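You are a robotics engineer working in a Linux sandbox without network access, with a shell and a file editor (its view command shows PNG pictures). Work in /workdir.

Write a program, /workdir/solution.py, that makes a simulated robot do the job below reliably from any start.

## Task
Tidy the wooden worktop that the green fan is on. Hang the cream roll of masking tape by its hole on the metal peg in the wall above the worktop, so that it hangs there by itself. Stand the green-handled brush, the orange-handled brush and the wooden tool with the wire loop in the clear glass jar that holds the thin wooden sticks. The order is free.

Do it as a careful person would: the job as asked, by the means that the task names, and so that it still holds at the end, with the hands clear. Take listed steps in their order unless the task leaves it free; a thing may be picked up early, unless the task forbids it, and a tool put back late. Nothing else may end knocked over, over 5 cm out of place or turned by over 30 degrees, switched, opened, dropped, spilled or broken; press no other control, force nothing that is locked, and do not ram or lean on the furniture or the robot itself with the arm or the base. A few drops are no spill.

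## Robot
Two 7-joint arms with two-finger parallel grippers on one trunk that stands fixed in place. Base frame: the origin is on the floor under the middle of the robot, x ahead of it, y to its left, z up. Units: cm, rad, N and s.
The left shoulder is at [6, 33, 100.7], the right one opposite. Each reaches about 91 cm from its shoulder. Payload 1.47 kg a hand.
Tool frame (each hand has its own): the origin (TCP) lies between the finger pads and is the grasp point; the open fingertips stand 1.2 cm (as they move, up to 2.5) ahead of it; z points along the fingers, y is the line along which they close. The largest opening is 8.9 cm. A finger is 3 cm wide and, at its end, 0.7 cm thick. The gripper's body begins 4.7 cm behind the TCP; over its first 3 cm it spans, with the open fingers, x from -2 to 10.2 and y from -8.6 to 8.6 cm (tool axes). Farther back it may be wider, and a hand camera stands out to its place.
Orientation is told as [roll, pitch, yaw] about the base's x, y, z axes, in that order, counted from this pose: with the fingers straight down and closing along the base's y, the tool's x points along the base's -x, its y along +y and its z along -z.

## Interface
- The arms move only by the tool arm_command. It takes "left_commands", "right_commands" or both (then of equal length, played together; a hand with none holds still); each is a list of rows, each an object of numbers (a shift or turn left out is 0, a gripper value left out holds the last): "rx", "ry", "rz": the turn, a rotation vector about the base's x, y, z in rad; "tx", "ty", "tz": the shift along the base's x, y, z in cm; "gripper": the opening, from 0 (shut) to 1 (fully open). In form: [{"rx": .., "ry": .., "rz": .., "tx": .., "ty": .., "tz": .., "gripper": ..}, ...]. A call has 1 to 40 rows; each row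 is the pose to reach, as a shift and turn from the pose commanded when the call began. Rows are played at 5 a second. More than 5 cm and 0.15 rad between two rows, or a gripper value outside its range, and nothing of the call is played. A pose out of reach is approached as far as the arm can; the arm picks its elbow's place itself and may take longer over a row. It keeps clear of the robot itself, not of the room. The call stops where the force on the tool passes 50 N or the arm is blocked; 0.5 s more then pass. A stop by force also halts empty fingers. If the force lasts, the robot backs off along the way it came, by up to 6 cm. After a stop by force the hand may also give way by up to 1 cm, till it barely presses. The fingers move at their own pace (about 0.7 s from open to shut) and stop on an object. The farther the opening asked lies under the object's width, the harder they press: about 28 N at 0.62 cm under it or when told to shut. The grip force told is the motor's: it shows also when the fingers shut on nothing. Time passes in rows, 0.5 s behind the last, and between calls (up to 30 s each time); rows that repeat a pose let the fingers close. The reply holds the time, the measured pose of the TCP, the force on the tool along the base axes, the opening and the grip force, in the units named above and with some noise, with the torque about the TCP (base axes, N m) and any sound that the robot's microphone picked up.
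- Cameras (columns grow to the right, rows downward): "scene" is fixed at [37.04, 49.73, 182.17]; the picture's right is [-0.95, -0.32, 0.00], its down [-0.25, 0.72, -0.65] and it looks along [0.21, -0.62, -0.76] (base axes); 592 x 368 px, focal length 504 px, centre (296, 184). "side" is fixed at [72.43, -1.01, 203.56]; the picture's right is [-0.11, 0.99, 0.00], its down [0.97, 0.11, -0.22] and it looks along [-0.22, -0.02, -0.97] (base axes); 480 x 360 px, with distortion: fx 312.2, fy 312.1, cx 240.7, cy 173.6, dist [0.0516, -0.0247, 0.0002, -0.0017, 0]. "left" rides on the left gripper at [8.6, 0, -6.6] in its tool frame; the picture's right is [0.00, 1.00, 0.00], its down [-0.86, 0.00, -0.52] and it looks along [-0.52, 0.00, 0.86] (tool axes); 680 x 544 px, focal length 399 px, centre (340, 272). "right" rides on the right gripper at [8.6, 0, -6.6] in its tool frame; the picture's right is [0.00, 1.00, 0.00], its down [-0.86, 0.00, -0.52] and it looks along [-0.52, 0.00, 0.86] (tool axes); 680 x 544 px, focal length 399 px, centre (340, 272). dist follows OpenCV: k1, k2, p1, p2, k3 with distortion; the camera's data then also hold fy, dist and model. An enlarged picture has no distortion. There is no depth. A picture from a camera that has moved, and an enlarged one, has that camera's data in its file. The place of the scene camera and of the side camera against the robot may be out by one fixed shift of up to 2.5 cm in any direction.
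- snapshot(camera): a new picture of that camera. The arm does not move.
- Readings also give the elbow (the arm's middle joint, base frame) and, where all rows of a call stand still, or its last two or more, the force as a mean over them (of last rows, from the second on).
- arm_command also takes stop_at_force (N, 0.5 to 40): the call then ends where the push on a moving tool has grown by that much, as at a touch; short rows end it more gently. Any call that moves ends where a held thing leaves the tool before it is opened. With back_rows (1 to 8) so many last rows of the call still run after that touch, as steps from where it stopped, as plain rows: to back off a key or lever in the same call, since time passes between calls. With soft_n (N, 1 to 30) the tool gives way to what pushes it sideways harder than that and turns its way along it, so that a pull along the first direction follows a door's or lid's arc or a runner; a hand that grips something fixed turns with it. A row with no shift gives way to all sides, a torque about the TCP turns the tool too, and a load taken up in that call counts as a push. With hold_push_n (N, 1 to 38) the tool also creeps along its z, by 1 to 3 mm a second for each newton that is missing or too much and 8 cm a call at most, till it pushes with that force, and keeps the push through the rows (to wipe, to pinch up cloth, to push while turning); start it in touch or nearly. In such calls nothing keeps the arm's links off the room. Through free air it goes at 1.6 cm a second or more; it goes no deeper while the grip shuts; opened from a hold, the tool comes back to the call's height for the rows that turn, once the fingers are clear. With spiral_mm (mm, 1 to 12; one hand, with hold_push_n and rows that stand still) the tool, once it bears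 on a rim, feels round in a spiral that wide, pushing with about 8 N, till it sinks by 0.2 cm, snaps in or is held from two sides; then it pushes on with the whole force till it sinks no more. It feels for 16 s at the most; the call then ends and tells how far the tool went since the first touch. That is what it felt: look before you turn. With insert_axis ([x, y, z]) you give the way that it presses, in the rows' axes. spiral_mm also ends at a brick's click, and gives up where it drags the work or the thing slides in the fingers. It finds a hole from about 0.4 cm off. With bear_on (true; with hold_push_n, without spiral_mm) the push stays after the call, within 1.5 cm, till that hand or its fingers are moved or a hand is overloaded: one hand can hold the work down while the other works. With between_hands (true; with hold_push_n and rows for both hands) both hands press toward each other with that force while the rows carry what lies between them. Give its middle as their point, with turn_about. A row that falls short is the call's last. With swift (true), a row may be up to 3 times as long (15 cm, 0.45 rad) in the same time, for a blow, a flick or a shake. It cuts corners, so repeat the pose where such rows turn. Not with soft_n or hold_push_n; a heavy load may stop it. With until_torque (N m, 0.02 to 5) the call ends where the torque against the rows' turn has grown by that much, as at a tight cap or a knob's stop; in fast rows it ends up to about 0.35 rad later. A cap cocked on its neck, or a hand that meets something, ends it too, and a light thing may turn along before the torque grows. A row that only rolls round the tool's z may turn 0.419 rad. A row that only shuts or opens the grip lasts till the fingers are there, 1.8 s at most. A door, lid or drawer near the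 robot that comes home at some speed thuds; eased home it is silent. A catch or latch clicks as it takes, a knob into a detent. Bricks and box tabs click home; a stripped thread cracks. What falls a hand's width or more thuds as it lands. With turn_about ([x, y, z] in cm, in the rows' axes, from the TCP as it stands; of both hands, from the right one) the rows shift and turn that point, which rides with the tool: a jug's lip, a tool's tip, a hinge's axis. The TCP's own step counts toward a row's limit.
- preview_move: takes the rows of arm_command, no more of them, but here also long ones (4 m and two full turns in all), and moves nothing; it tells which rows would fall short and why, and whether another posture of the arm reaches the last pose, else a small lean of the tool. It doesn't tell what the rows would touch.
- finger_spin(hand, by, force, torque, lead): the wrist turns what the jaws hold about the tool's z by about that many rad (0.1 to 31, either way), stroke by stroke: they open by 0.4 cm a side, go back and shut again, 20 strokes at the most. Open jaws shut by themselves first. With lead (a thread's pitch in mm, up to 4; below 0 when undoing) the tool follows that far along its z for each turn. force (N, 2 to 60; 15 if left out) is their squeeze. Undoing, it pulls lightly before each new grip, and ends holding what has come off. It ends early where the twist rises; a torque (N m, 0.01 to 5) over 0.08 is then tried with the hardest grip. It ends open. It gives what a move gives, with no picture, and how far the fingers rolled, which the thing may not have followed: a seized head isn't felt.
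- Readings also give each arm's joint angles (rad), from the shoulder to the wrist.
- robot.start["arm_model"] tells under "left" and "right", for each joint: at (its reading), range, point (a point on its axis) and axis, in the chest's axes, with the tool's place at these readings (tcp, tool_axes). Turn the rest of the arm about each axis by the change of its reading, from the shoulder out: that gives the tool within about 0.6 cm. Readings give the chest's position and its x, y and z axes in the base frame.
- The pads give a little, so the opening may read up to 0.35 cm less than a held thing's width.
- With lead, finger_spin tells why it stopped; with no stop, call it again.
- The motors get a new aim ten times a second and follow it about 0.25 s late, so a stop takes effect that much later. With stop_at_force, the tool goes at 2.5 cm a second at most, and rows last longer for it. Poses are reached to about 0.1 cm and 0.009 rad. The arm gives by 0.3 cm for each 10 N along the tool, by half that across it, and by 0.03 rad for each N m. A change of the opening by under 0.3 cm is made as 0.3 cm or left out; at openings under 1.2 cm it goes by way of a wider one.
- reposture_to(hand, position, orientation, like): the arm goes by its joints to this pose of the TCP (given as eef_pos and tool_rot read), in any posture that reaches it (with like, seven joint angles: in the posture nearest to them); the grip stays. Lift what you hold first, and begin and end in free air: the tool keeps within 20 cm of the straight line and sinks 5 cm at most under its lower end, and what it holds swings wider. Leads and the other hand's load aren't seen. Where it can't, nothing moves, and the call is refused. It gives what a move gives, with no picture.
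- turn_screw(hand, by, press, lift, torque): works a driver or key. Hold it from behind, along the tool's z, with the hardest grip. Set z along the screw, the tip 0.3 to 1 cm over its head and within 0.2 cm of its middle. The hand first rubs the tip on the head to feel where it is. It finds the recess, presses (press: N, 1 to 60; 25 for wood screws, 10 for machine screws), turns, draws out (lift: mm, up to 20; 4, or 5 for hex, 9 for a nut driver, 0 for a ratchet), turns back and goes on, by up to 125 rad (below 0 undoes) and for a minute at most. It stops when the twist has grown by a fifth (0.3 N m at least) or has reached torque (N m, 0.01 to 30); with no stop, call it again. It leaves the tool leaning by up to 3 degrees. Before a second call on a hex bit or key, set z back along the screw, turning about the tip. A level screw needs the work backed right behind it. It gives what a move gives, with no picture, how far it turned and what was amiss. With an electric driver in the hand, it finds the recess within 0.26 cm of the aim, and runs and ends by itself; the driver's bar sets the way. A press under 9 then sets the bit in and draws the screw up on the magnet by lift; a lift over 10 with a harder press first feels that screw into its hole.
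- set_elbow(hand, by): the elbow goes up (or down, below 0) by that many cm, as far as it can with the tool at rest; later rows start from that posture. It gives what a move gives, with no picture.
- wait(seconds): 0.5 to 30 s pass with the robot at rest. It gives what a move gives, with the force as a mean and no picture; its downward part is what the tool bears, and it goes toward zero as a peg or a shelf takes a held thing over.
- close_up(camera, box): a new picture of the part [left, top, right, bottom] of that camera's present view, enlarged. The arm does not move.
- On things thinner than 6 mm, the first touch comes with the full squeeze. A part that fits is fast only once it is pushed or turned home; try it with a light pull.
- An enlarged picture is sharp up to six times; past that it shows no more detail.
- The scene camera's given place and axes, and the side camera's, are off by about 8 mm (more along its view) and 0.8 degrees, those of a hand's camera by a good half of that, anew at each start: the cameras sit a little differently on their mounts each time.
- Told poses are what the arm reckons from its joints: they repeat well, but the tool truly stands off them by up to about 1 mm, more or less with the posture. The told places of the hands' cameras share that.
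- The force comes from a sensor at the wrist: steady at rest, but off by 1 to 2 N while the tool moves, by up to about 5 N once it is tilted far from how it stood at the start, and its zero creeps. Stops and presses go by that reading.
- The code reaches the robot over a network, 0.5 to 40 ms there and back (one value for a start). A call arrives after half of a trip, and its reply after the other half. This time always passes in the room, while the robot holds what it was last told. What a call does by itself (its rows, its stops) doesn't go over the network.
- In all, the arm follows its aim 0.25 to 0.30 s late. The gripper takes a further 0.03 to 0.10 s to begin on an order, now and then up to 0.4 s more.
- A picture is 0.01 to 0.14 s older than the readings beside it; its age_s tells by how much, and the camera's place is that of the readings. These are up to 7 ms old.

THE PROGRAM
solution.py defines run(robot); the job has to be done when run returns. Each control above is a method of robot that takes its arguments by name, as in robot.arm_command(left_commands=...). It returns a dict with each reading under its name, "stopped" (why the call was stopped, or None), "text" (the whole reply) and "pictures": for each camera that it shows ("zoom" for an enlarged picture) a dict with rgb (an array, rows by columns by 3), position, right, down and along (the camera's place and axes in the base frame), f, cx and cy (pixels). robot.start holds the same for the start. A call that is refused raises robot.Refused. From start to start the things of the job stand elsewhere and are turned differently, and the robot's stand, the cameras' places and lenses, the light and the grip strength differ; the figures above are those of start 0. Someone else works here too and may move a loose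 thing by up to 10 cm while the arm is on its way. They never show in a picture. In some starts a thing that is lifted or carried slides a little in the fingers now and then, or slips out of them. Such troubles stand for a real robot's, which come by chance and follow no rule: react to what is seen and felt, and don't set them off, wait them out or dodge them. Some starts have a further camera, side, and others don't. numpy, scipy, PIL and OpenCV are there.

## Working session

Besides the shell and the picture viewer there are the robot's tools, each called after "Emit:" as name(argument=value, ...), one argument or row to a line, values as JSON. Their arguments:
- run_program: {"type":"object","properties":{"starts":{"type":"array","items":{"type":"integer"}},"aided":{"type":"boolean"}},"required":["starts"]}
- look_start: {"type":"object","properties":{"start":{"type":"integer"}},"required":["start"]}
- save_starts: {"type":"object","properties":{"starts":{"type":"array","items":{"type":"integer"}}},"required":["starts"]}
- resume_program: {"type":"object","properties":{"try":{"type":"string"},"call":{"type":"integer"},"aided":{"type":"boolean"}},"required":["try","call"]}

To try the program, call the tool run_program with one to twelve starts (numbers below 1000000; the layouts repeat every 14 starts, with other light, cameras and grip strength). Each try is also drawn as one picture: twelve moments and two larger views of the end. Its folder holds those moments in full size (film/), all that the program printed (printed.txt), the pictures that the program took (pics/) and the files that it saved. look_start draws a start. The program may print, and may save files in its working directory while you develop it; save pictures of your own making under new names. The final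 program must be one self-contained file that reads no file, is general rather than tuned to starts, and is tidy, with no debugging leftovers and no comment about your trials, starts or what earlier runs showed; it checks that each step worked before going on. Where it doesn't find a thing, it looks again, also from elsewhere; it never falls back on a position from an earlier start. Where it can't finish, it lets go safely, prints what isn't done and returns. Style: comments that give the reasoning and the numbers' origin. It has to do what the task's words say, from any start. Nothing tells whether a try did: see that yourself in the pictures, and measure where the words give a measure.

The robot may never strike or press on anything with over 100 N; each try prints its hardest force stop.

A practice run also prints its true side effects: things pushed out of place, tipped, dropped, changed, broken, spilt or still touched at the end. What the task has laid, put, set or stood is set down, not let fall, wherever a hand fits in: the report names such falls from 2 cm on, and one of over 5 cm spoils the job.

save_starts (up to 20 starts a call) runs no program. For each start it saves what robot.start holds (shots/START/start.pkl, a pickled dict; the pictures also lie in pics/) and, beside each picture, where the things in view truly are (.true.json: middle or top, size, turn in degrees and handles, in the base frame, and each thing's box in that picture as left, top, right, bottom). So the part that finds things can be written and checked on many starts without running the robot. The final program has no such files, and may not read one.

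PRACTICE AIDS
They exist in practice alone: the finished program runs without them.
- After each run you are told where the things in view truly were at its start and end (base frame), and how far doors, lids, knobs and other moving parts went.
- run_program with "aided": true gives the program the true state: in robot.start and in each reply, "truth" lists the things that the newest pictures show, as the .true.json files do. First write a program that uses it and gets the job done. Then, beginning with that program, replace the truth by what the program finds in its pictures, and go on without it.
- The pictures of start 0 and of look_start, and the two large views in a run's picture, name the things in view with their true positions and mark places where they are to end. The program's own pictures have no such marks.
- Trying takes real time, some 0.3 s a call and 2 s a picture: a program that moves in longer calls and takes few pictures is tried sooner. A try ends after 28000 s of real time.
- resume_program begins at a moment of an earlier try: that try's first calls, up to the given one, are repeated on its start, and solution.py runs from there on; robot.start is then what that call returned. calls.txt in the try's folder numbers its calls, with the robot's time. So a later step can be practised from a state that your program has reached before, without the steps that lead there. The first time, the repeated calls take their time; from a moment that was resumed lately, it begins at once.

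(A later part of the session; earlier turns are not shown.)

Emit:
run_program(
  starts=[500010,500011,500012,500013,500014,500015,500016,500017,500018,500019,500020,500021],
  aided=false,
)

```text
start 500010: the program ran to its end; ended at 519 s after 286 calls; force stops 0; side effects: none; picture: runs/026_start500010/film.png
truly, at the start (base frame, cm): masking tape roll middle [58.8, -27.0, 87.9], turned -90.0 degrees; wall peg top [86.5, 0.0, 127.5], turned -90.0 degrees; worn green brush middle [53.2, -17.9, 87.3], turned -166.0 degrees; stick jar top [54.8, -46.0, 87.5], turned -90.0 degrees; worn orange brush middle [47.6, 1.0, 87.3], turned 127.0 degrees; wire loop tool middle [46.2, -37.4, 87.4], turned 149.0 degrees; tap spout middle [76.7, 37.5, 113.0], turned to 0.0 degrees (shut 0.0, open 60.0)
truly, at the end (base frame, cm): masking tape roll middle [86.7, -0.1, 123.5], turned -84.0 degrees; wall peg top [86.5, 0.0, 127.5], turned -90.0 degrees; worn green brush middle [54.3, -46.4, 95.0], turned 73.0 degrees; stick jar top [54.8, -46.0, 87.5], turned -90.0 degrees; worn orange brush middle [54.9, -46.8, 94.9], turned 77.0 degrees; wire loop tool middle [53.6, -45.5, 93.1], turned -154.0 degrees; tap spout middle [76.7, 37.5, 113.0], turned to 0.0 degrees (shut 0.0, open 60.0); fan rotor middle [72.8, -10.0, 100.5], turned to -0.0 degrees (shut 0.0, open 360.0); wooden dowel middle [53.7, -46.3, 94.4], turned -159.0 degrees; wooden dowel middle [54.0, -46.6, 94.4], turned -157.0 degrees; wooden dowel middle [54.3, -47.7, 95.0], turned -156.0 degrees; wooden dowel middle [55.2, -47.2, 94.4], turned -37.0 degrees; stick jar middle [54.8, -46.0, 92.3], turned -90.0 degrees; small drying fan middle [73.0, -10.0, 98.0], turned -90.0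 degrees; small rings drawer middle [75.5, -34.7, 93.6], slid to 0.0 (shut 0.0, open 8.5); dial middle [42.0, -48.0, 91.8], turned to 0.0 degrees (shut 0.0, open 355.0)
truly, parts that move: tap spout turns from 0 (shut) to 60 (open) degrees: 0 at the start, 0 to 0 on the way, 0 at the end; fan rotor turns from 0 (shut) to 360 (open) degrees: -0 at the start, -0 to -0 on the way, -0 at the end; fan switch slides from 0 (shut) to 14 (open) mm: 0 at the start, 0 to 0 on the way, 0 at the end; small rings drawer slides from 0 (shut) to 85 (open) mm: 0 at the start, 0 to 0 on the way, 0 at the end; dial turns from 0 (shut) to 355 (open) degrees: 0 at the start, 0 to 0 on the way, 0 at the end; small beads drawer slides from 0 (shut) to 85 (open) mm: 0 at the start, 0 to 0 on the way, 0 at the end; small bells drawer slides from 0 (shut) to 85 (open) mm: 0 at the start, 0 to 0 on the way, 0 at the end; small hooks drawer slides from 0 (shut) to 85 (open) mm: 0 at the start, 0 to 0 on the way, 0 at the end

start 500011: the program ran to its end; ended at 610 s after 333 calls; force stops 0; side effects: none; picture: runs/026_start500011/film.png
truly, at the start (base frame, cm): masking tape roll middle [53.8, -22.0, 87.9], turned -90.0 degrees; wall peg top [81.5, 5.0, 127.5], turned -90.0 degrees; worn green brush middle [47.1, 6.1, 87.3], turned 144.0 degrees; stick jar top [49.8, -41.0, 87.5], turned -90.0 degrees; worn orange brush middle [34.9, -13.6, 87.3], turned 7.0 degrees; wire loop tool middle [59.6, -38.8, 87.4], turned 110.0 degrees; tap spout middle [71.7, 42.5, 113.0], turned to 0.0 degrees (shut 0.0, open 60.0)
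truly, at the end (base frame, cm): masking tape roll middle [81.7, 5.0, 123.4], turned -83.0 degrees; wall peg top [81.5, 5.0, 127.5], turned -90.0 degrees; worn green brush middle [50.0, -41.9, 94.9], turned 76.0 degrees; stick jar top [49.8, -41.0, 87.5], turned -90.0 degrees; worn orange brush middle [49.4, -41.5, 95.0], turned 71.0 degrees; wire loop tool middle [48.8, -40.6, 93.1], turned -144.0 degrees; tap spout middle [71.7, 42.5, 113.0], turned to 0.0 degrees (shut 0.0, open 60.0); fan rotor middle [67.8, -5.0, 100.5], turned to -0.0 degrees (shut 0.0, open 360.0); wooden dowel middle [48.6, -41.5, 94.5], turned -162.0 degrees; wooden dowel middle [49.1, -41.6, 94.3], turned -157.0 degrees; wooden dowel middle [49.3, -42.7, 95.0], turned -156.0 degrees; wooden dowel middle [50.2, -42.2, 94.4], turned -37.0 degrees; stick jar middle [49.8, -41.0, 92.3], turned -90.0 degrees; small drying fan middle [68.0, -5.0, 98.0], turned -90.0 degrees; small rings drawer middle [70.5, -29.7, 93.6], slid to 0.0 (shut 0.0, open 8.5); dial middle [37.0, -43.0, 91.8], turned to 0.0 degrees (shut 0.0, open 355.0)
truly, parts that move: tap spout turns from 0 (shut) to 60 (open) degrees: 0 at the start, 0 to 0 on the way, 0 at the end; fan rotor turns from 0 (shut) to 360 (open) degrees: -0 at the start, -0 to -0 on the way, -0 at the end; dial turns from 0 (shut) to 355 (open) degrees: 0 at the start, 0 to 0 on the way, 0 at the end; small rings drawer slides from 0 (shut) to 85 (open) mm: 0 at the start, 0 to 0 on the way, 0 at the end; fan switch slides from 0 (shut) to 14 (open) mm: 0 at the start, 0 to 0 on the way, 0 at the end; small beads drawer slides from 0 (shut) to 85 (open) mm: 0 at the start, 0 to 0 on the way, 0 at the end; small bells drawer slides from 0 (shut) to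 85 (open) mm: 0 at the start, 0 to 0 on the way, -0 at the end; small hooks drawer slides from 0 (shut) to 85 (open) mm: 0 at the start, 0 to 0 on the way, 0 at the end

start 500012: the program ran to its end; ended at 545 s after 294 calls; force stops 0; side effects: none; picture: runs/026_start500012/film.png
truly, at the start (base frame, cm): masking tape roll middle [53.8, -27.0, 87.9], turned -90.0 degrees; wall peg top [81.5, 0.0, 127.5], turned -90.0 degrees; worn green brush middle [44.9, -3.0, 87.3], turned 123.0 degrees; stick jar top [49.8, -46.0, 87.5], turned -90.0 degrees; worn orange brush middle [40.4, -19.9, 87.3], turned -108.0 degrees; wire loop tool middle [51.8, -35.7, 87.4], turned 178.0 degrees; tap spout middle [71.7, 37.5, 113.0], turned to 0.0 degrees (shut 0.0, open 60.0)
truly, at the end (base frame, cm): masking tape roll middle [81.5, 0.0, 123.5], turned -83.0 degrees; wall peg top [81.5, 0.0, 127.5], turned -90.0 degrees; worn green brush middle [50.0, -46.8, 94.9], turned 97.0 degrees; stick jar top [49.8, -46.0, 87.5], turned -90.0 degrees; worn orange brush middle [50.3, -46.1, 95.1], turned 97.0 degrees; wire loop tool middle [50.8, -46.0, 93.0], turned -88.0 degrees; fan rotor middle [67.8, -10.0, 100.5], turned to -0.0 degrees (shut 0.0, open 360.0); wooden dowel middle [48.7, -46.4, 94.4], turned -163.0 degrees; wooden dowel middle [49.0, -46.6, 94.3], turned -161.0 degrees; wooden dowel middle [49.3, -47.7, 95.0], turned -156.0 degrees; wooden dowel middle [50.1, -47.2, 94.4], turned -36.0 degrees; tap spout middle [71.7, 37.5, 113.0], turned to 0.0 degrees (shut 0.0, open 60.0); stick jar middle [49.8, -46.0, 92.3], turned -90.0 degrees; small drying fan middle [68.0, -10.0, 98.0], turned -90.0 degrees; small rings drawer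 middle [70.5, -34.7, 93.6], slid to 0.0 (shut 0.0, open 8.5); dial middle [37.0, -48.0, 91.8], turned to 0.0 degrees (shut 0.0, open 355.0)
truly, parts that move: tap spout turns from 0 (shut) to 60 (open) degrees: 0 at the start, 0 to 0 on the way, 0 at the end; fan rotor turns from 0 (shut) to 360 (open) degrees: -0 at the start, -0 to -0 on the way, -0 at the end; fan switch slides from 0 (shut) to 14 (open) mm: 0 at the start, 0 to 0 on the way, 0 at the end; dial turns from 0 (shut) to 355 (open) degrees: 0 at the start, 0 to 0 on the way, 0 at the end; small rings drawer slides from 0 (shut) to 85 (open) mm: 0 at the start, 0 to 0 on the way, 0 at the end; small beads drawer slides from 0 (shut) to 85 (open) mm: 0 at the start, 0 to 0 on the way, 0 at the end; small bells drawer slides from 0 (shut) to 85 (open) mm: 0 at the start, 0 to 0 on the way, 0 at the end; small hooks drawer slides from 0 (shut) to 85 (open) mm: 0 at the start, 0 to 0 on the way, 0 at the end

start 500013: the program ran to its end; ended at 667 s after 352 calls; force stops 0; side effects: none; picture: runs/026_start500013/film.png
truly, at the start (base frame, cm): masking tape roll middle [53.8, -22.0, 87.9], turned -90.0 degrees; wall peg top [81.5, 5.0, 127.5], turned -90.0 degrees; worn green brush middle [36.4, 6.2, 87.3], turned -177.0 degrees; stick jar top [49.8, -41.0, 87.5], turned -90.0 degrees; worn orange brush middle [64.1, 7.6, 87.3], turned 168.0 degrees; wire loop tool middle [59.2, -37.9, 87.4], turned 70.0 degrees
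truly, at the end (base frame, cm): masking tape roll middle [80.8, 5.0, 123.6], turned -87.0 degrees; wall peg top [81.5, 5.0, 127.5], turned -90.0 degrees; worn green brush middle [49.9, -41.9, 94.9], turned 67.0 degrees; stick jar top [49.8, -41.0, 87.5], turned -90.0 degrees; worn orange brush middle [49.2, -41.3, 95.0], turned 59.0 degrees; wire loop tool middle [48.8, -40.4, 93.1], turned -140.0 degrees; fan rotor middle [67.8, -5.0, 100.5], turned to -0.0 degrees (shut 0.0, open 360.0); wooden dowel middle [48.7, -41.3, 94.4], turned -158.0 degrees; wooden dowel middle [49.0, -41.6, 94.4], turned -157.0 degrees; wooden dowel middle [49.3, -42.7, 95.0], turned -156.0 degrees; wooden dowel middle [50.2, -42.2, 94.4], turned -37.0 degrees; stick jar middle [49.8, -41.0, 92.3], turned -90.0 degrees; small drying fan middle [68.0, -5.0, 98.0], turned -90.0 degrees; small rings drawer middle [70.5, -29.7, 93.6], slid to 0.0 (shut 0.0, open 8.5); dial middle [37.0, -43.0, 91.8], turned to 0.0 degrees (shut 0.0, open 355.0); wooden bead middle [67.3, -35.6, 93.1], turned -90.0 degrees
truly, parts that move: fan rotor turns from 0 (shut) to 360 (open) degrees: -0 at the start, -0 to -0 on the way, -0 at the end; fan switch slides from 0 (shut) to 14 (open) mm: 0 at the start, 0 to 0 on the way, 0 at the end; small rings drawer slides from 0 (shut) to 85 (open) mm: 0 at the start, 0 to 0 on the way, 0 at the end; dial turns from 0 (shut) to 355 (open) degrees: 0 at the start, 0 to 0 on the way, 0 at the end; tap spout turns from 0 (shut) to 60 (open) degrees: 0 at the start, 0 to 0 on the way, 0 at the end; small beads drawer slides from 0 (shut) to 85 (open) mm: 0 at the start, 0 to 0 on the way, 0 at the end; small bells drawer slides from 0 (shut) to 85 (open) mm: 0 at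 the start, 0 to 0 on the way, 0 at the end; small hooks drawer slides from 0 (shut) to 85 (open) mm: 0 at the start, 0 to 0 on the way, 0 at the end
Setback with the roll of tape: stopped in row 5 (right hand): the held thing left the tool; the commanded pose is now the measured one

start 500014: the program ran to its end; ended at 709 s after 389 calls; force stops 0; side effects: none; picture: runs/026_start500014/film.png
truly, at the start (base frame, cm): masking tape roll middle [53.8, -27.0, 87.9], turned -90.0 degrees; wall peg top [81.5, 0.0, 127.5], turned -90.0 degrees; worn green brush middle [38.2, -11.0, 87.3], turned 168.0 degrees; stick jar top [49.8, -46.0, 87.5], turned -90.0 degrees; worn orange brush middle [48.7, -2.7, 87.3], turned 156.0 degrees; wire loop tool middle [53.8, -38.0, 87.4], turned -29.0 degrees; tap spout middle [71.7, 37.5, 113.0], turned to 0.0 degrees (shut 0.0, open 60.0)
truly, at the end (base frame, cm): masking tape roll middle [81.7, 0.1, 123.5], turned -83.0 degrees; wall peg top [81.5, 0.0, 127.5], turned -90.0 degrees; worn green brush middle [49.9, -46.9, 94.9], turned 72.0 degrees; stick jar top [49.8, -46.0, 87.5], turned -90.0 degrees; worn orange brush middle [50.2, -46.2, 95.1], turned 90.0 degrees; wire loop tool middle [49.4, -45.7, 93.1], turned -110.0 degrees; fan rotor middle [67.8, -10.0, 100.5], turned to -0.0 degrees (shut 0.0, open 360.0); wooden dowel middle [48.6, -46.5, 94.5], turned -164.0 degrees; wooden dowel middle [49.0, -46.6, 94.4], turned -158.0 degrees; wooden dowel middle [49.3, -47.7, 95.0], turned -156.0 degrees; wooden dowel middle [50.2, -47.2, 94.4], turned -37.0 degrees; tap spout middle [71.7, 37.5, 113.0], turned to 0.0 degrees (shut 0.0, open 60.0); stick jar middle [49.8, -46.0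, 92.3], turned -90.0 degrees; small drying fan middle [68.0, -10.0, 98.0], turned -90.0 degrees; small rings drawer middle [70.5, -34.7, 93.6], slid to 0.0 (shut 0.0, open 8.5); dial middle [37.0, -48.0, 91.8], turned to 0.0 degrees (shut 0.0, open 355.0)
truly, parts that move: tap spout turns from 0 (shut) to 60 (open) degrees: 0 at the start, 0 to 0 on the way, 0 at the end; fan rotor turns from 0 (shut) to 360 (open) degrees: -0 at the start, -0 to -0 on the way, -0 at the end; dial turns from 0 (shut) to 355 (open) degrees: 0 at the start, 0 to 0 on the way, 0 at the end; small rings drawer slides from 0 (shut) to 85 (open) mm: 0 at the start, 0 to 0 on the way, 0 at the end; fan switch slides from 0 (shut) to 14 (open) mm: 0 at the start, 0 to 0 on the way, 0 at the end; small beads drawer slides from 0 (shut) to 85 (open) mm: 0 at the start, 0 to 0 on the way, 0 at the end; small bells drawer slides from 0 (shut) to 85 (open) mm: 0 at the start, 0 to 0 on the way, 0 at the end; small hooks drawer slides from 0 (shut) to 85 (open) mm: 0 at the start, 0 to 0 on the way, 0 at the end

start 500015: the program ran to its end; ended at 1951 s after 1176 calls; force stops 0; side effects: none; picture: runs/026_start500015/film.png
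truly, at the start (base frame, cm): masking tape roll middle [53.8, -32.0, 87.9], turned -90.0 degrees; wall peg top [81.5, -5.0, 127.5], turned -90.0 degrees; worn green brush middle [42.4, -24.8, 87.3], turned 90.0 degrees; stick jar top [49.8, -51.0, 87.5], turned -90.0 degrees; worn orange brush middle [54.6, -2.8, 87.3], turned 8.0 degrees; wire loop tool middle [57.8, -46.1, 87.4], turned -90.0 degrees; tap spout middle [71.7, 32.5, 113.0], turned to 0.0 degrees (shut 0.0, open 60.0)
truly, at the end (base frame, cm): masking tape roll middle [53.8, -32.0, 87.9], turned -90.0 degrees; wall peg top [81.5, -5.0, 127.5], turned -90.0 degrees; worn green brush middle [34.8, 30.1, 0.3], turned -46.0 degrees; stick jar top [49.8, -51.0, 87.5], turned -90.0 degrees; worn orange brush middle [52.6, -36.8, 89.2], turned 66.0 degrees; wire loop tool middle [57.8, -46.1, 87.4], turned -90.0 degrees; fan rotor middle [70.8, -16.7, 100.5], turned to 0.2 degrees (shut 0.0, open 360.0); tap spout middle [71.7, 32.5, 113.0], turned to 0.0 degrees (shut 0.0, open 60.0); small drying fan middle [71.0, -16.7, 98.0], turned -96.0 degrees; fan switch middle [67.3, -15.6, 89.6], slid to 0.0 (shut 0.0, open 1.4)
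truly, parts that move: tap spout turns from 0 (shut) to 60 (open) degrees: 0 at the start, 0 to 0 on the way, 0 at the end; fan rotor turns from 0 (shut) to 360 (open) degrees: -0 at the start, -0 to 0.2 on the way, 0.2 at the end; fan switch slides from 0 (shut) to 14 (open) mm: 0 at the start, 0 to 0 on the way, 0 at the end; dial turns from 0 (shut) to 355 (open) degrees: 0 at the start, 0 to 0 on the way, 0 at the end; small rings drawer slides from 0 (shut) to 85 (open) mm: 0 at the start, 0 to 0 on the way, 0 at the end; cold tap turns from 0 (shut) to 85 (open) degrees: 0 at the start, 0 to 0 on the way, 0 at the end; hot tap turns from 0 (shut) to 85 (open) degrees: 0 at the start, 0 to 0 on the way, 0 at the end; small beads drawer slides from 0 (shut) to 85 (open) mm: 0 at the start, 0 to 0 on the way, 0 at the end
Setback with the roll of tape: stopped (left hand): the arm was blocked (forearm on something outside); the commanded pose is now the measured one
Setback with the wire loop tool: the wire loop tool was not found
Setback with the green brush: the worktop was not felt under the load
Setback with the orange brush: the jar was not found
Setback with the roll of tape: the jar was not found
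Setback with the wire loop tool: the jar was not found
Setback with the green brush: the jar was not found
Setback with the orange brush: the jar was not found
Setback with the roll of tape: the peg was not found
Setback with the wire loop tool: the jar was not found
Setback with the green brush: the jar was not found
Setback with the orange brush: the jar was not found
Setback with the roll of tape: the jar was not found
Setback with the wire loop tool: the jar was not found
Setback with the green brush: the jar was not found
Setback with the orange brush: the jar was not found
Setback with the roll of tape: the peg was not found
Setback with the wire loop tool: the jar was not found
Setback with the green brush: the worktop was not felt under the load
Setback with the roll of tape: the peg was not found
Setback with the wire loop tool: the jar was not found
Setback with the green brush: the green brush is no longer near where it was seen
Setback with the orange brush: the jar was not found
Setback with the roll of tape: the peg was not found
Setback with the wire loop tool: the wire loop tool was not found
Setback with the green brush: the jar was not found
Setback with the roll of tape: the peg was not found
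Setback with the wire loop tool: the wire loop tool was not found
Setback with the green brush: the jar was not found
Not done: the roll of tape is not seen in its place.
Not done: the wire loop tool is not seen in its place.
Not done: the green brush is not seen in its place.

start 500016: the program ran to its end; ended at 644 s after 351 calls; force stops 0; side effects: none; picture: runs/026_start500016/film.png
truly, at the start (base frame, cm): masking tape roll middle [48.8, -22.0, 87.9], turned -90.0 degrees; wall peg top [76.5, 5.0, 127.5], turned -90.0 degrees; worn green brush middle [36.8, 4.6, 87.3], turned 90.0 degrees; stick jar top [44.8, -41.0, 87.5], turned -90.0 degrees; worn orange brush middle [50.8, -1.0, 87.3], turned 109.0 degrees; wire loop tool middle [50.5, -32.7, 87.4], turned -145.0 degrees
truly, at the end (base frame, cm): masking tape roll middle [76.8, 4.9, 123.4], turned -86.0 degrees; wall peg top [76.5, 5.0, 127.5], turned -90.0 degrees; worn green brush middle [44.8, -41.9, 94.9], turned 67.0 degrees; stick jar top [44.8, -41.0, 87.5], turned -90.0 degrees; worn orange brush middle [45.2, -41.2, 95.1], turned 85.0 degrees; wire loop tool middle [44.4, -40.3, 93.0], turned -106.0 degrees; fan rotor middle [62.8, -5.0, 100.5], turned to -0.0 degrees (shut 0.0, open 360.0); wooden dowel middle [43.7, -41.2, 94.4], turned -159.0 degrees; wooden dowel middle [44.0, -41.5, 94.3], turned -159.0 degrees; wooden dowel middle [44.3, -42.6, 95.0], turned -156.0 degrees; wooden dowel middle [45.2, -42.2, 94.4], turned -39.0 degrees; tap spout middle [66.7, 42.5, 113.0], turned to 0.0 degrees (shut 0.0, open 60.0); stick jar middle [44.8, -41.0, 92.3], turned -90.0 degrees; small drying fan middle [63.0, -5.0, 98.0], turned -90.0 degrees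; small rings drawer middle [65.5, -29.7, 93.6], slid to 0.0 (shut 0.0, open 8.5); dial middle [32.0, -43.0, 91.8], turned to 0.0 degrees (shut 0.0, open 355.0)
truly, parts that move: tap spout turns from 0 (shut) to 60 (open) degrees: 0 at the start, 0 to 0 on the way, 0 at the end; fan rotor turns from 0 (shut) to 360 (open) degrees: -0 at the start, -0 to -0 on the way, -0 at the end; fan switch slides from 0 (shut) to 14 (open) mm: 0 at the start, 0 to 0 on the way, 0 at the end; small rings drawer slides from 0 (shut) to 85 (open) mm: 0 at the start, 0 to 0 on the way, 0 at the end; dial turns from 0 (shut) to 355 (open) degrees: 0 at the start, 0 to 0 on the way, 0 at the end; small beads drawer slides from 0 (shut) to 85 (open) mm: 0 at the start, 0 to 0 on the way, 0 at the end; small bells drawer slides from 0 (shut) to 85 (open) mm: 0 at the start, 0 to 0 on the way, 0 at the end; small hooks drawer slides from 0 (shut) to 85 (open) mm: 0 at the start, 0 to 0 on the way, 0 at the end

start 500017: the program ran to its end; ended at 821 s after 429 calls; force stops 0; side effects: none; picture: runs/026_start500017/film.png
truly, at the start (base frame, cm): masking tape roll middle [48.8, -27.0, 87.9], turned -90.0 degrees; wall peg top [76.5, 0.0, 127.5], turned -90.0 degrees; worn green brush middle [49.1, -9.0, 87.3], turned 133.0 degrees; stick jar top [44.8, -46.0, 87.5], turned -90.0 degrees; worn orange brush middle [40.0, 1.0, 87.3], turned 170.0 degrees; wire loop tool middle [60.9, -23.1, 87.4], turned -21.0 degrees; tap spout middle [66.7, 37.5, 113.0], turned to 0.0 degrees (shut 0.0, open 60.0); cold tap middle [74.5, 31.1, 93.1], turned to 0.0 degrees (shut 0.0, open 85.0); hot tap middle [74.5, 43.9, 93.1], turned to 0.0 degrees (shut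 0.0, open 85.0)
truly, at the end (base frame, cm): masking tape roll middle [76.4, 0.0, 123.4], turned -86.0 degrees; wall peg top [76.5, 0.0, 127.5], turned -90.0 degrees; worn green brush middle [44.8, -46.7, 94.9], turned 90.0 degrees; stick jar top [44.8, -46.0, 87.5], turned -90.0 degrees; worn orange brush middle [45.2, -46.0, 95.2], turned 89.0 degrees; wire loop tool middle [45.6, -46.0, 93.0], turned -96.0 degrees; tap spout middle [66.7, 37.5, 113.0], turned to 0.0 degrees (shut 0.0, open 60.0); fan rotor middle [62.8, -10.0, 100.5], turned to -0.0 degrees (shut 0.0, open 360.0); wooden dowel middle [43.6, -46.2, 94.5], turned -164.0 degrees; wooden dowel middle [44.0, -46.5, 94.3], turned -164.0 degrees; wooden dowel middle [44.3, -47.7, 95.0], turned -156.0 degrees; wooden dowel middle [45.0, -47.2, 94.3], turned -37.0 degrees; stick jar middle [44.8, -46.0, 92.3], turned -90.0 degrees; small drying fan middle [63.0, -10.0, 98.0], turned -90.0 degrees; small rings drawer middle [65.5, -34.7, 93.6], slid to 0.0 (shut 0.0, open 8.5); hot tap middle [74.5, 43.9, 93.1], turned to 0.0 degrees (shut 0.0, open 85.0)
truly, parts that move: tap spout turns from 0 (shut) to 60 (open) degrees: 0 at the start, 0 to 0 on the way, 0 at the end; cold tap turns from 0 (shut) to 85 (open) degrees: 0 at the start, 0 to 0 on the way, 0 at the end; hot tap turns from 0 (shut) to 85 (open) degrees: 0 at the start, 0 to 0 on the way, 0 at the end; fan rotor turns from 0 (shut) to 360 (open) degrees: -0 at the start, -0 to -0 on the way, -0 at the end; fan switch slides from 0 (shut) to 14 (open) mm: 0 at the start, 0 to 0 on the way, 0 at the end; small rings drawer slides from 0 (shut) to 85 (open) mm: 0 at the start, 0 to 0 on the way, 0 at the end; small beads drawer slides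 from 0 (shut) to 85 (open) mm: 0 at the start, 0 to 0 on the way, 0 at the end; dial turns from 0 (shut) to 355 (open) degrees: 0 at the start, 0 to 0 on the way, 0 at the end
Setback with the roll of tape: stopped in row 5 (right hand): the held thing left the tool; the commanded pose is now the measured one

start 500018: the program ran to its end; ended at 588 s after 316 calls; force stops 0; side effects: none; picture: runs/026_start500018/film.png
truly, at the start (base frame, cm): masking tape roll middle [53.8, -22.0, 87.9], turned -90.0 degrees; wall peg top [81.5, 5.0, 127.5], turned -90.0 degrees; worn green brush middle [51.8, 5.7, 87.3], turned -168.0 degrees; stick jar top [49.8, -41.0, 87.5], turned -90.0 degrees; worn orange brush middle [31.1, -8.8, 87.3], turned 134.0 degrees; wire loop tool middle [40.5, -22.5, 87.4], turned -82.0 degrees
truly, at the end (base frame, cm): masking tape roll middle [81.9, 4.9, 123.4], turned -84.0 degrees; wall peg top [81.5, 5.0, 127.5], turned -90.0 degrees; worn green brush middle [49.4, -41.6, 94.9], turned 55.0 degrees; stick jar top [49.8, -41.0, 87.5], turned -90.0 degrees; worn orange brush middle [49.5, -40.9, 95.2], turned 69.0 degrees; wire loop tool middle [48.5, -40.5, 93.1], turned -129.0 degrees; fan rotor middle [67.8, -5.0, 100.5], turned to -0.0 degrees (shut 0.0, open 360.0); wooden dowel middle [48.7, -41.5, 94.5], turned -160.0 degrees; wooden dowel middle [49.1, -41.7, 94.4], turned -157.0 degrees; wooden dowel middle [49.3, -42.7, 95.0], turned -156.0 degrees; wooden dowel middle [50.2, -42.2, 94.4], turned -36.0 degrees; stick jar middle [49.8, -41.0, 92.3], turned -90.0 degrees; small drying fan middle [68.0, -5.0, 98.0], turned -90.0 degrees; small rings drawer middle [70.5, -29.7, 93.6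], slid to 0.0 (shut 0.0, open 8.5); dial middle [37.0, -43.0, 91.8], turned to 0.0 degrees (shut 0.0, open 355.0); wooden bead middle [67.3, -35.6, 93.1], turned -90.0 degrees
truly, parts that move: fan rotor turns from 0 (shut) to 360 (open) degrees: -0 at the start, -0 to -0 on the way, -0 at the end; fan switch slides from 0 (shut) to 14 (open) mm: 0 at the start, 0 to 0 on the way, 0 at the end; small rings drawer slides from 0 (shut) to 85 (open) mm: 0 at the start, 0 to 0 on the way, 0 at the end; dial turns from 0 (shut) to 355 (open) degrees: 0 at the start, 0 to 0 on the way, 0 at the end; tap spout turns from 0 (shut) to 60 (open) degrees: 0 at the start, 0 to 0 on the way, 0 at the end; small beads drawer slides from 0 (shut) to 85 (open) mm: 0 at the start, 0 to 0 on the way, 0 at the end; small bells drawer slides from 0 (shut) to 85 (open) mm: 0 at the start, 0 to 0 on the way, 0 at the end; top drawer slides from 0 (shut) to 445 (open) mm: 0 at the start, 0 to 0 on the way, 0 at the end

start 500019: the program ran to its end; ended at 580 s after 314 calls; force stops 0; side effects: none; picture: runs/026_start500019/film.png
truly, at the start (base frame, cm): masking tape roll middle [53.8, -22.0, 87.9], turned -90.0 degrees; wall peg top [81.5, 5.0, 127.5], turned -90.0 degrees; worn green brush middle [36.5, -9.6, 87.3], turned -173.0 degrees; stick jar top [49.8, -41.0, 87.5], turned -90.0 degrees; worn orange brush middle [54.7, -5.1, 87.3], turned 77.0 degrees; wire loop tool middle [55.8, -32.9, 87.4], turned 18.0 degrees
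truly, at the end (base frame, cm): masking tape roll middle [81.7, 4.9, 123.4], turned -86.0 degrees; wall peg top [81.5, 5.0, 127.5], turned -90.0 degrees; worn green brush middle [49.9, -41.9, 94.9], turned 84.0 degrees; stick jar top [49.8, -41.0, 87.5], turned -90.0 degrees; worn orange brush middle [50.6, -41.7, 95.0], turned 88.0 degrees; wire loop tool middle [49.2, -40.4, 93.0], turned -107.0 degrees; fan rotor middle [67.8, -5.0, 100.5], turned to -0.0 degrees (shut 0.0, open 360.0); wooden dowel middle [48.6, -41.3, 94.5], turned -160.0 degrees; wooden dowel middle [49.0, -41.6, 94.4], turned -158.0 degrees; wooden dowel middle [49.3, -42.7, 95.0], turned -156.0 degrees; wooden dowel middle [50.1, -42.2, 94.4], turned -36.0 degrees; key ring middle [67.3, -28.8, 92.7], turned -90.0 degrees; stick jar middle [49.8, -41.0, 92.3], turned -90.0 degrees; small drying fan middle [68.0, -5.0, 98.0], turned -90.0 degrees; small rings drawer middle [70.5, -29.7, 93.6], slid to 0.0 (shut 0.0, open 8.5); wooden bead middle [67.3, -35.6, 93.1], turned -90.0 degrees
truly, parts that move: fan rotor turns from 0 (shut) to 360 (open) degrees: -0 at the start, -0 to -0 on the way, -0 at the end; fan switch slides from 0 (shut) to 14 (open) mm: 0 at the start, 0 to 0 on the way, 0 at the end; dial turns from 0 (shut) to 355 (open) degrees: 0 at the start, 0 to 0 on the way, 0 at the end; small rings drawer slides from 0 (shut) to 85 (open) mm: 0 at the start, 0 to 0 on the way, 0 at the end; tap spout turns from 0 (shut) to 60 (open) degrees: 0 at the start, 0 to 0 on the way, 0 at the end; small beads drawer slides from 0 (shut) to 85 (open) mm: 0 at the start, 0 to 0 on the way, 0 at the end; small bells drawer slides from 0 (shut) to 85 (open) mm: 0 at the start, 0 to 0 on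 the way, 0 at the end; top drawer slides from 0 (shut) to 445 (open) mm: 0 at the start, 0 to 0 on the way, 0 at the end

start 500020: the program ran to its end; ended at 549 s after 311 calls; force stops 0; side effects: none; picture: runs/026_start500020/film.png
truly, at the start (base frame, cm): masking tape roll middle [58.8, -22.0, 87.9], turned -90.0 degrees; wall peg top [86.5, 5.0, 127.5], turned -90.0 degrees; worn green brush middle [58.1, -4.6, 87.3], turned 71.0 degrees; stick jar top [54.8, -41.0, 87.5], turned -90.0 degrees; worn orange brush middle [41.3, -4.6, 87.3], turned 79.0 degrees; wire loop tool middle [62.5, -32.4, 87.4], turned -36.0 degrees
truly, at the end (base frame, cm): masking tape roll middle [85.8, 4.9, 123.5], turned -84.0 degrees; wall peg top [86.5, 5.0, 127.5], turned -90.0 degrees; worn green brush middle [55.2, -41.8, 94.8], turned 98.0 degrees; stick jar top [54.8, -41.0, 87.5], turned -90.0 degrees; worn orange brush middle [55.7, -41.2, 95.2], turned 103.0 degrees; wire loop tool middle [56.1, -41.1, 93.1], turned -85.0 degrees; fan rotor middle [72.8, -5.0, 100.5], turned to -0.0 degrees (shut 0.0, open 360.0); wooden dowel middle [53.8, -41.3, 94.4], turned -168.0 degrees; wooden dowel middle [54.1, -41.6, 94.4], turned -168.0 degrees; wooden dowel middle [54.3, -42.7, 95.0], turned -158.0 degrees; wooden dowel middle [55.2, -42.3, 94.4], turned -36.0 degrees; stick jar middle [54.8, -41.0, 92.3], turned -90.0 degrees; small drying fan middle [73.0, -5.0, 98.0], turned -90.0 degrees; small rings drawer middle [75.5, -29.7, 93.6], slid to 0.0 (shut 0.0, open 8.5); dial middle [42.0, -43.0, 91.8], turned to 0.0 degrees (shut 0.0, open 355.0); wooden bead middle [72.3, -35.6, 93.1], turned -90.0 degrees
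truly, parts that move: fan rotor turns from 0 (shut) to 360 (open) degrees: -0 at the start, -0 to -0 on the way, -0 at the end; fan switch slides from 0 (shut) to 14 (open) mm: 0 at the start, 0 to 0 on the way, 0 at the end; small rings drawer slides from 0 (shut) to 85 (open) mm: 0 at the start, 0 to 0 on the way, 0 at the end; dial turns from 0 (shut) to 355 (open) degrees: 0 at the start, 0 to 0 on the way, 0 at the end; tap spout turns from 0 (shut) to 60 (open) degrees: 0 at the start, 0 to 0 on the way, 0 at the end; small beads drawer slides from 0 (shut) to 85 (open) mm: 0 at the start, 0 to 0 on the way, 0 at the end; small bells drawer slides from 0 (shut) to 85 (open) mm: 0 at the start, 0 to 0 on the way, 0 at the end; top drawer slides from 0 (shut) to 445 (open) mm: 0 at the start, 0 to 0 on the way, 0 at the end

start 500021: the program ran to its end; ended at 561 s after 307 calls; force stops 0; side effects: none; picture: runs/026_start500021/film.png
truly, at the start (base frame, cm): masking tape roll middle [53.8, -22.0, 87.9], turned -90.0 degrees; wall peg top [81.5, 5.0, 127.5], turned -90.0 degrees; worn green brush middle [52.4, 5.1, 87.3], turned -104.0 degrees; stick jar top [49.8, -41.0, 87.5], turned -90.0 degrees; worn orange brush middle [32.2, -3.6, 87.3], turned 160.0 degrees; wire loop tool middle [37.6, -33.2, 87.4], turned -28.0 degrees; tap spout middle [71.7, 42.5, 113.0], turned to 0.0 degrees (shut 0.0, open 60.0)
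truly, at the end (base frame, cm): masking tape roll middle [81.3, 4.9, 123.5], turned -84.0 degrees; wall peg top [81.5, 5.0, 127.5], turned -90.0 degrees; worn green brush middle [51.3, -41.4, 95.0], turned 107.0 degrees; stick jar top [49.8, -41.0, 87.5], turned -90.0 degrees; worn orange brush middle [49.3, -41.5, 94.9], turned 78.0 degrees; wire loop tool middle [50.3, -41.1, 93.1], turned -76.0 degrees; tap spout middle [71.7, 42.5, 113.0], turned to 0.0 degrees (shut 0.0, open 60.0); fan rotor middle [67.8, -5.0, 100.5], turned to -0.0 degrees (shut 0.0, open 360.0); wooden dowel middle [48.5, -41.4, 94.5], turned -170.0 degrees; wooden dowel middle [48.9, -41.7, 94.4], turned -167.0 degrees; wooden dowel middle [49.3, -42.7, 95.0], turned -159.0 degrees; wooden dowel middle [50.2, -42.3, 94.4], turned -28.0 degrees; stick jar middle [49.8, -41.0, 92.3], turned -90.0 degrees; small drying fan middle [68.0, -5.0, 98.0], turned -90.0 degrees; small rings drawer middle [70.5, -29.7, 93.6], slid to 0.0 (shut 0.0, open 8.5); dial middle [37.0, -43.0, 91.8], turned to 0.0 degrees (shut 0.0, open 355.0)
truly, parts that move: tap spout turns from 0 (shut) to 60 (open) degrees: 0 at the start, 0 to 0 on the way, 0 at the end; fan rotor turns from 0 (shut) to 360 (open) degrees: -0 at the start, -0 to -0 on the way, -0 at the end; fan switch slides from 0 (shut) to 14 (open) mm: 0 at the start, 0 to 0 on the way, 0 at the end; dial turns from 0 (shut) to 355 (open) degrees: 0 at the start, 0 to 0 on the way, 0 at the end; small rings drawer slides from 0 (shut) to 85 (open) mm: 0 at the start, 0 to 0 on the way, 0 at the end; small beads drawer slides from 0 (shut) to 85 (open) mm: 0 at the start, 0 to 0 on the way, 0 at the end; small bells drawer slides from 0 (shut) to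 85 (open) mm: 0 at the start, 0 to 0 on the way, 0 at the end; small hooks drawer slides from 0 (shut) to 85 (open) mm: 0 at the start, 0 to 0 on the way, 0 at the end
```

View /workdir/runs/026_start500015/film.png

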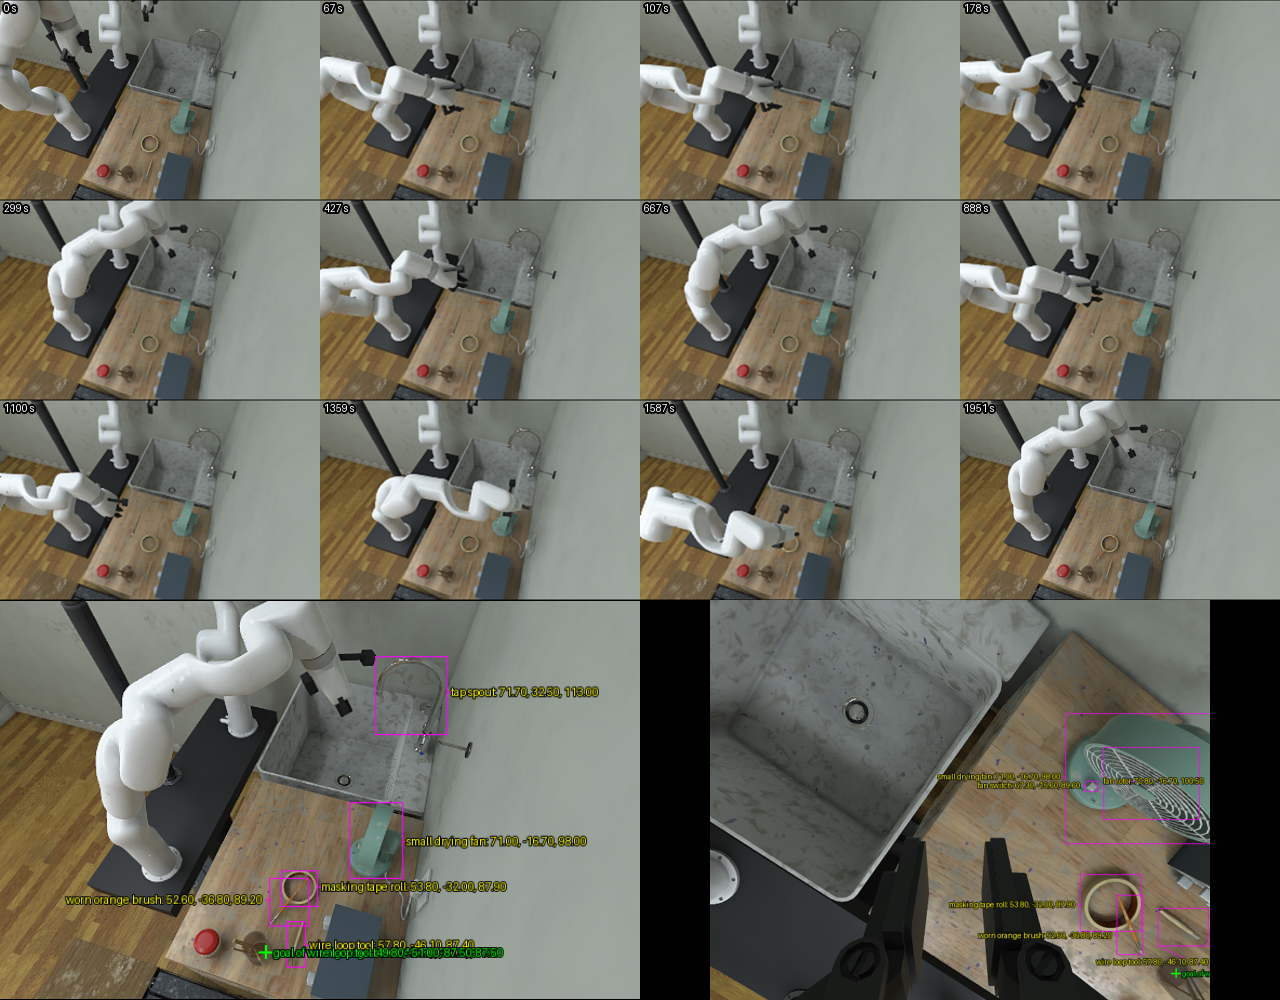

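```bash
cd /workdir && ls runs/026_start500015 runs/026_start500015/pics | head -40 && head -c 5000 runs/026_start500015/calls.txt
```

```text
runs/026_start500015:
calls.txt
film
film.png
pics
printed.txt
solution.py

runs/026_start500015/pics:
000_left.json
000_left.png
000_right.json
000_right.png
000_scene.json
000_scene.png
000_side.json
000_side.png
002_right.json
002_right.png
005_right.json
005_right.png
008_right.json
008_right.png
013_right.json
013_right.png
019_right.json
019_right.png
022_right.json
022_right.png
027_right.json
027_right.png
031_right.json
031_right.png
034_right.json
034_right.png
038_right.json
038_right.png
042_right.json
042_right.png
048_right.json
1 3.2 s arm_command
2 3.2 s snapshot
3 6.2 s arm_command
4 6.2 s snapshot
5 6.5 s preview_move
6 9.3 s arm_command
7 9.3 s snapshot
8 9.3 s preview_move
9 12.7 s arm_command
10 14.4 s reposture_to
11 14.4 s snapshot
12 14.5 s preview_move
13 19.9 s arm_command
14 21.4 s arm_command
15 22.9 s reposture_to
16 22.9 s snapshot
17 25.9 s arm_command
18 25.9 s snapshot
19 26.3 s preview_move
20 31.5 s arm_command
21 35.0 s reposture_to
22 35.0 s snapshot
23 35.0 s preview_move
24 38.2 s arm_command
25 38.2 s snapshot
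26 38.3 s preview_move
27 42.1 s arm_command
28 42.1 s snapshot
29 42.2 s preview_move
30 45.5 s arm_command
31 45.6 s snapshot
32 45.7 s preview_move
33 48.4 s arm_command
34 49.7 s reposture_to
35 49.7 s snapshot
36 66.9 s preview_move
37 71.0 s arm_command
38 72.5 s reposture_to
39 72.5 s snapshot
40 72.8 s preview_move
41 74.5 s arm_command
42 74.5 s snapshot
43 74.8 s preview_move
44 76.1 s arm_command
45 76.1 s snapshot
46 76.3 s close_up
47 76.4 s preview_move
48 81.8 s arm_command
49 83.1 s reposture_to
50 83.1 s snapshot
51 83.2 s preview_move
52 85.2 s arm_command
53 85.2 s snapshot
54 86.0 s preview_move
55 88.3 s arm_command
56 88.4 s preview_move
57 92.4 s arm_command
58 93.5 s reposture_to
59 93.6 s snapshot
60 93.7 s preview_move
61 96.8 s arm_command
62 96.8 s snapshot
63 96.9 s preview_move
64 100.7 s arm_command
65 100.7 s snapshot
66 100.8 s preview_move
67 104.2 s arm_command
68 104.2 s snapshot
69 104.3 s preview_move
70 107.1 s arm_command
71 107.1 s snapshot
72 120.2 s preview_move
73 124.2 s arm_command
74 125.6 s reposture_to
75 125.6 s snapshot
76 126.8 s preview_move
77 129.6 s arm_command
78 129.6 s snapshot
79 129.9 s preview_move
80 131.6 s arm_command
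81 131.7 s snapshot
82 131.9 s preview_move
83 133.3 s arm_command
84 133.3 s snapshot
85 133.4 s close_up
86 133.6 s preview_move
87 139.0 s arm_command
88 139.0 s snapshot
89 139.2 s preview_move
90 141.1 s arm_command
91 141.2 s snapshot
92 142.5 s preview_move
93 147.9 s arm_command
94 148.8 s arm_command
95 150.2 s reposture_to
96 150.2 s snapshot
97 150.4 s close_up
98 150.6 s preview_move
99 155.7 s arm_command
100 157.5 s reposture_to
101 157.5 s snapshot
102 157.8 s preview_move
103 159.9 s arm_command
104 159.9 s snapshot
105 163.3 s arm_command
106 163.6 s preview_move
107 168.5 s arm_command
108 171.3 s arm_command
109 171.3 s snapshot
110 171.6 s preview_move
111 176.9 s arm_command
112 178.5 s arm_command
113 178.5 s snapshot
114 178.8 s preview_move
115 180.9 s arm_command
116 181.0 s snapshot
117 183.5 s arm_command
118 183.7 s preview_move
119 188.8 s arm_command
120 191.6 s arm_command
121 194.0 s arm_command
122 195.6 s arm_command
123 196.8 s arm_command
124 198.3 s arm_command
125 199.9 s arm_command
126 200.1 s preview_move
127 205.4 s arm_command
128 210.8 s arm_command
129 212.8 s arm_command
130 215.3 s arm_command
131 220.7 s arm_command
132 221.5 s arm_command
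133 221.7 s preview_move
134 227.0 s arm_command
135 232.4 s arm_command
136 234.8 s arm_command
137 237.5 s arm_command
138 242.0 s arm_command
139 243.6 s arm_command
140 245.1 s arm_command
141 245.2 s preview_move
142 250.7 s arm_command
143 253.1 s arm_command
144 254.5 s reposture_to
145 254.5 s preview_move
146 258.5 s arm_command
147 258.5 s snapshot
148 258.6 s preview_move
149 261.8 s arm_command
150 261.8 s snapshot
151 261.9 s preview_move
152 265.5 s arm_command
153 265.5 s snapshot
154 265.6 s preview_move
155 268.8 s arm_command
156 268.8 s snapshot
157 268.9 s preview_move
158 271.5 s arm_command
159 271.5 s snapshot
160 282.9 s preview_move
161 286.3 s arm_command
162 287.8 s reposture_to
163 287.8 s snapshot
164 288.8 s preview_move
165 292.0 s arm_command
166 292.0 s snapshot
167 293.1 s preview_move
168 294.8 s arm_command
169 294.9 s snapshot
170 295.1 s preview_move
171 298.9 s arm_command
172 298.9 s preview_move
173 302.9 s arm_command
174 304.2 s reposture_to
175 304.2 s snapshot
176 304.3 s preview_move
177 307.0 s arm_command
178 307.1 s snapshot
179 307.2 s preview_move
180 311.7 s arm_command
181 311.8 s snapshot
182 311.9 s preview_move
183 315.2 s arm_command
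184 315.3 s snapshot
185 315.4 s preview_move
186 318.9 s arm_command
187 320.2 s reposture_to
188 320.3 s snapshot
189 331.5 s preview_move
190 335.6 s arm_command
191 337.1 s reposture_to
192 337.1 s snapshot
193 338.3 s preview_move
194 340.1 s arm_command
195 340.1 s snapshot
196 341.1 s preview_move
197 343.6 s arm_command
198 343.6 s snapshot
199 343.9 s preview_move
200 347.2 s arm_command
201 347.3 s preview_move
202 351.3 s arm_command
203 352.6 s reposture_to
204 352.6 s snapshot
205 352.7 s preview_move
206 355.8 s arm_command
207 355.9 s snapshot
208 356.0 s preview_move
209 359.9 s arm_command
210 359.9 s snapshot
211 360.0 s preview_move
212 363.4 s arm_command
213 363.4 s snapshot
214 363.5 s preview_move
215 366.1 s arm_command
216 367.4 s reposture_to
217 367.4 s snapshot
218 378.8 s preview_move
219 382.8 s arm_command
220 382.8 s snapsh
```

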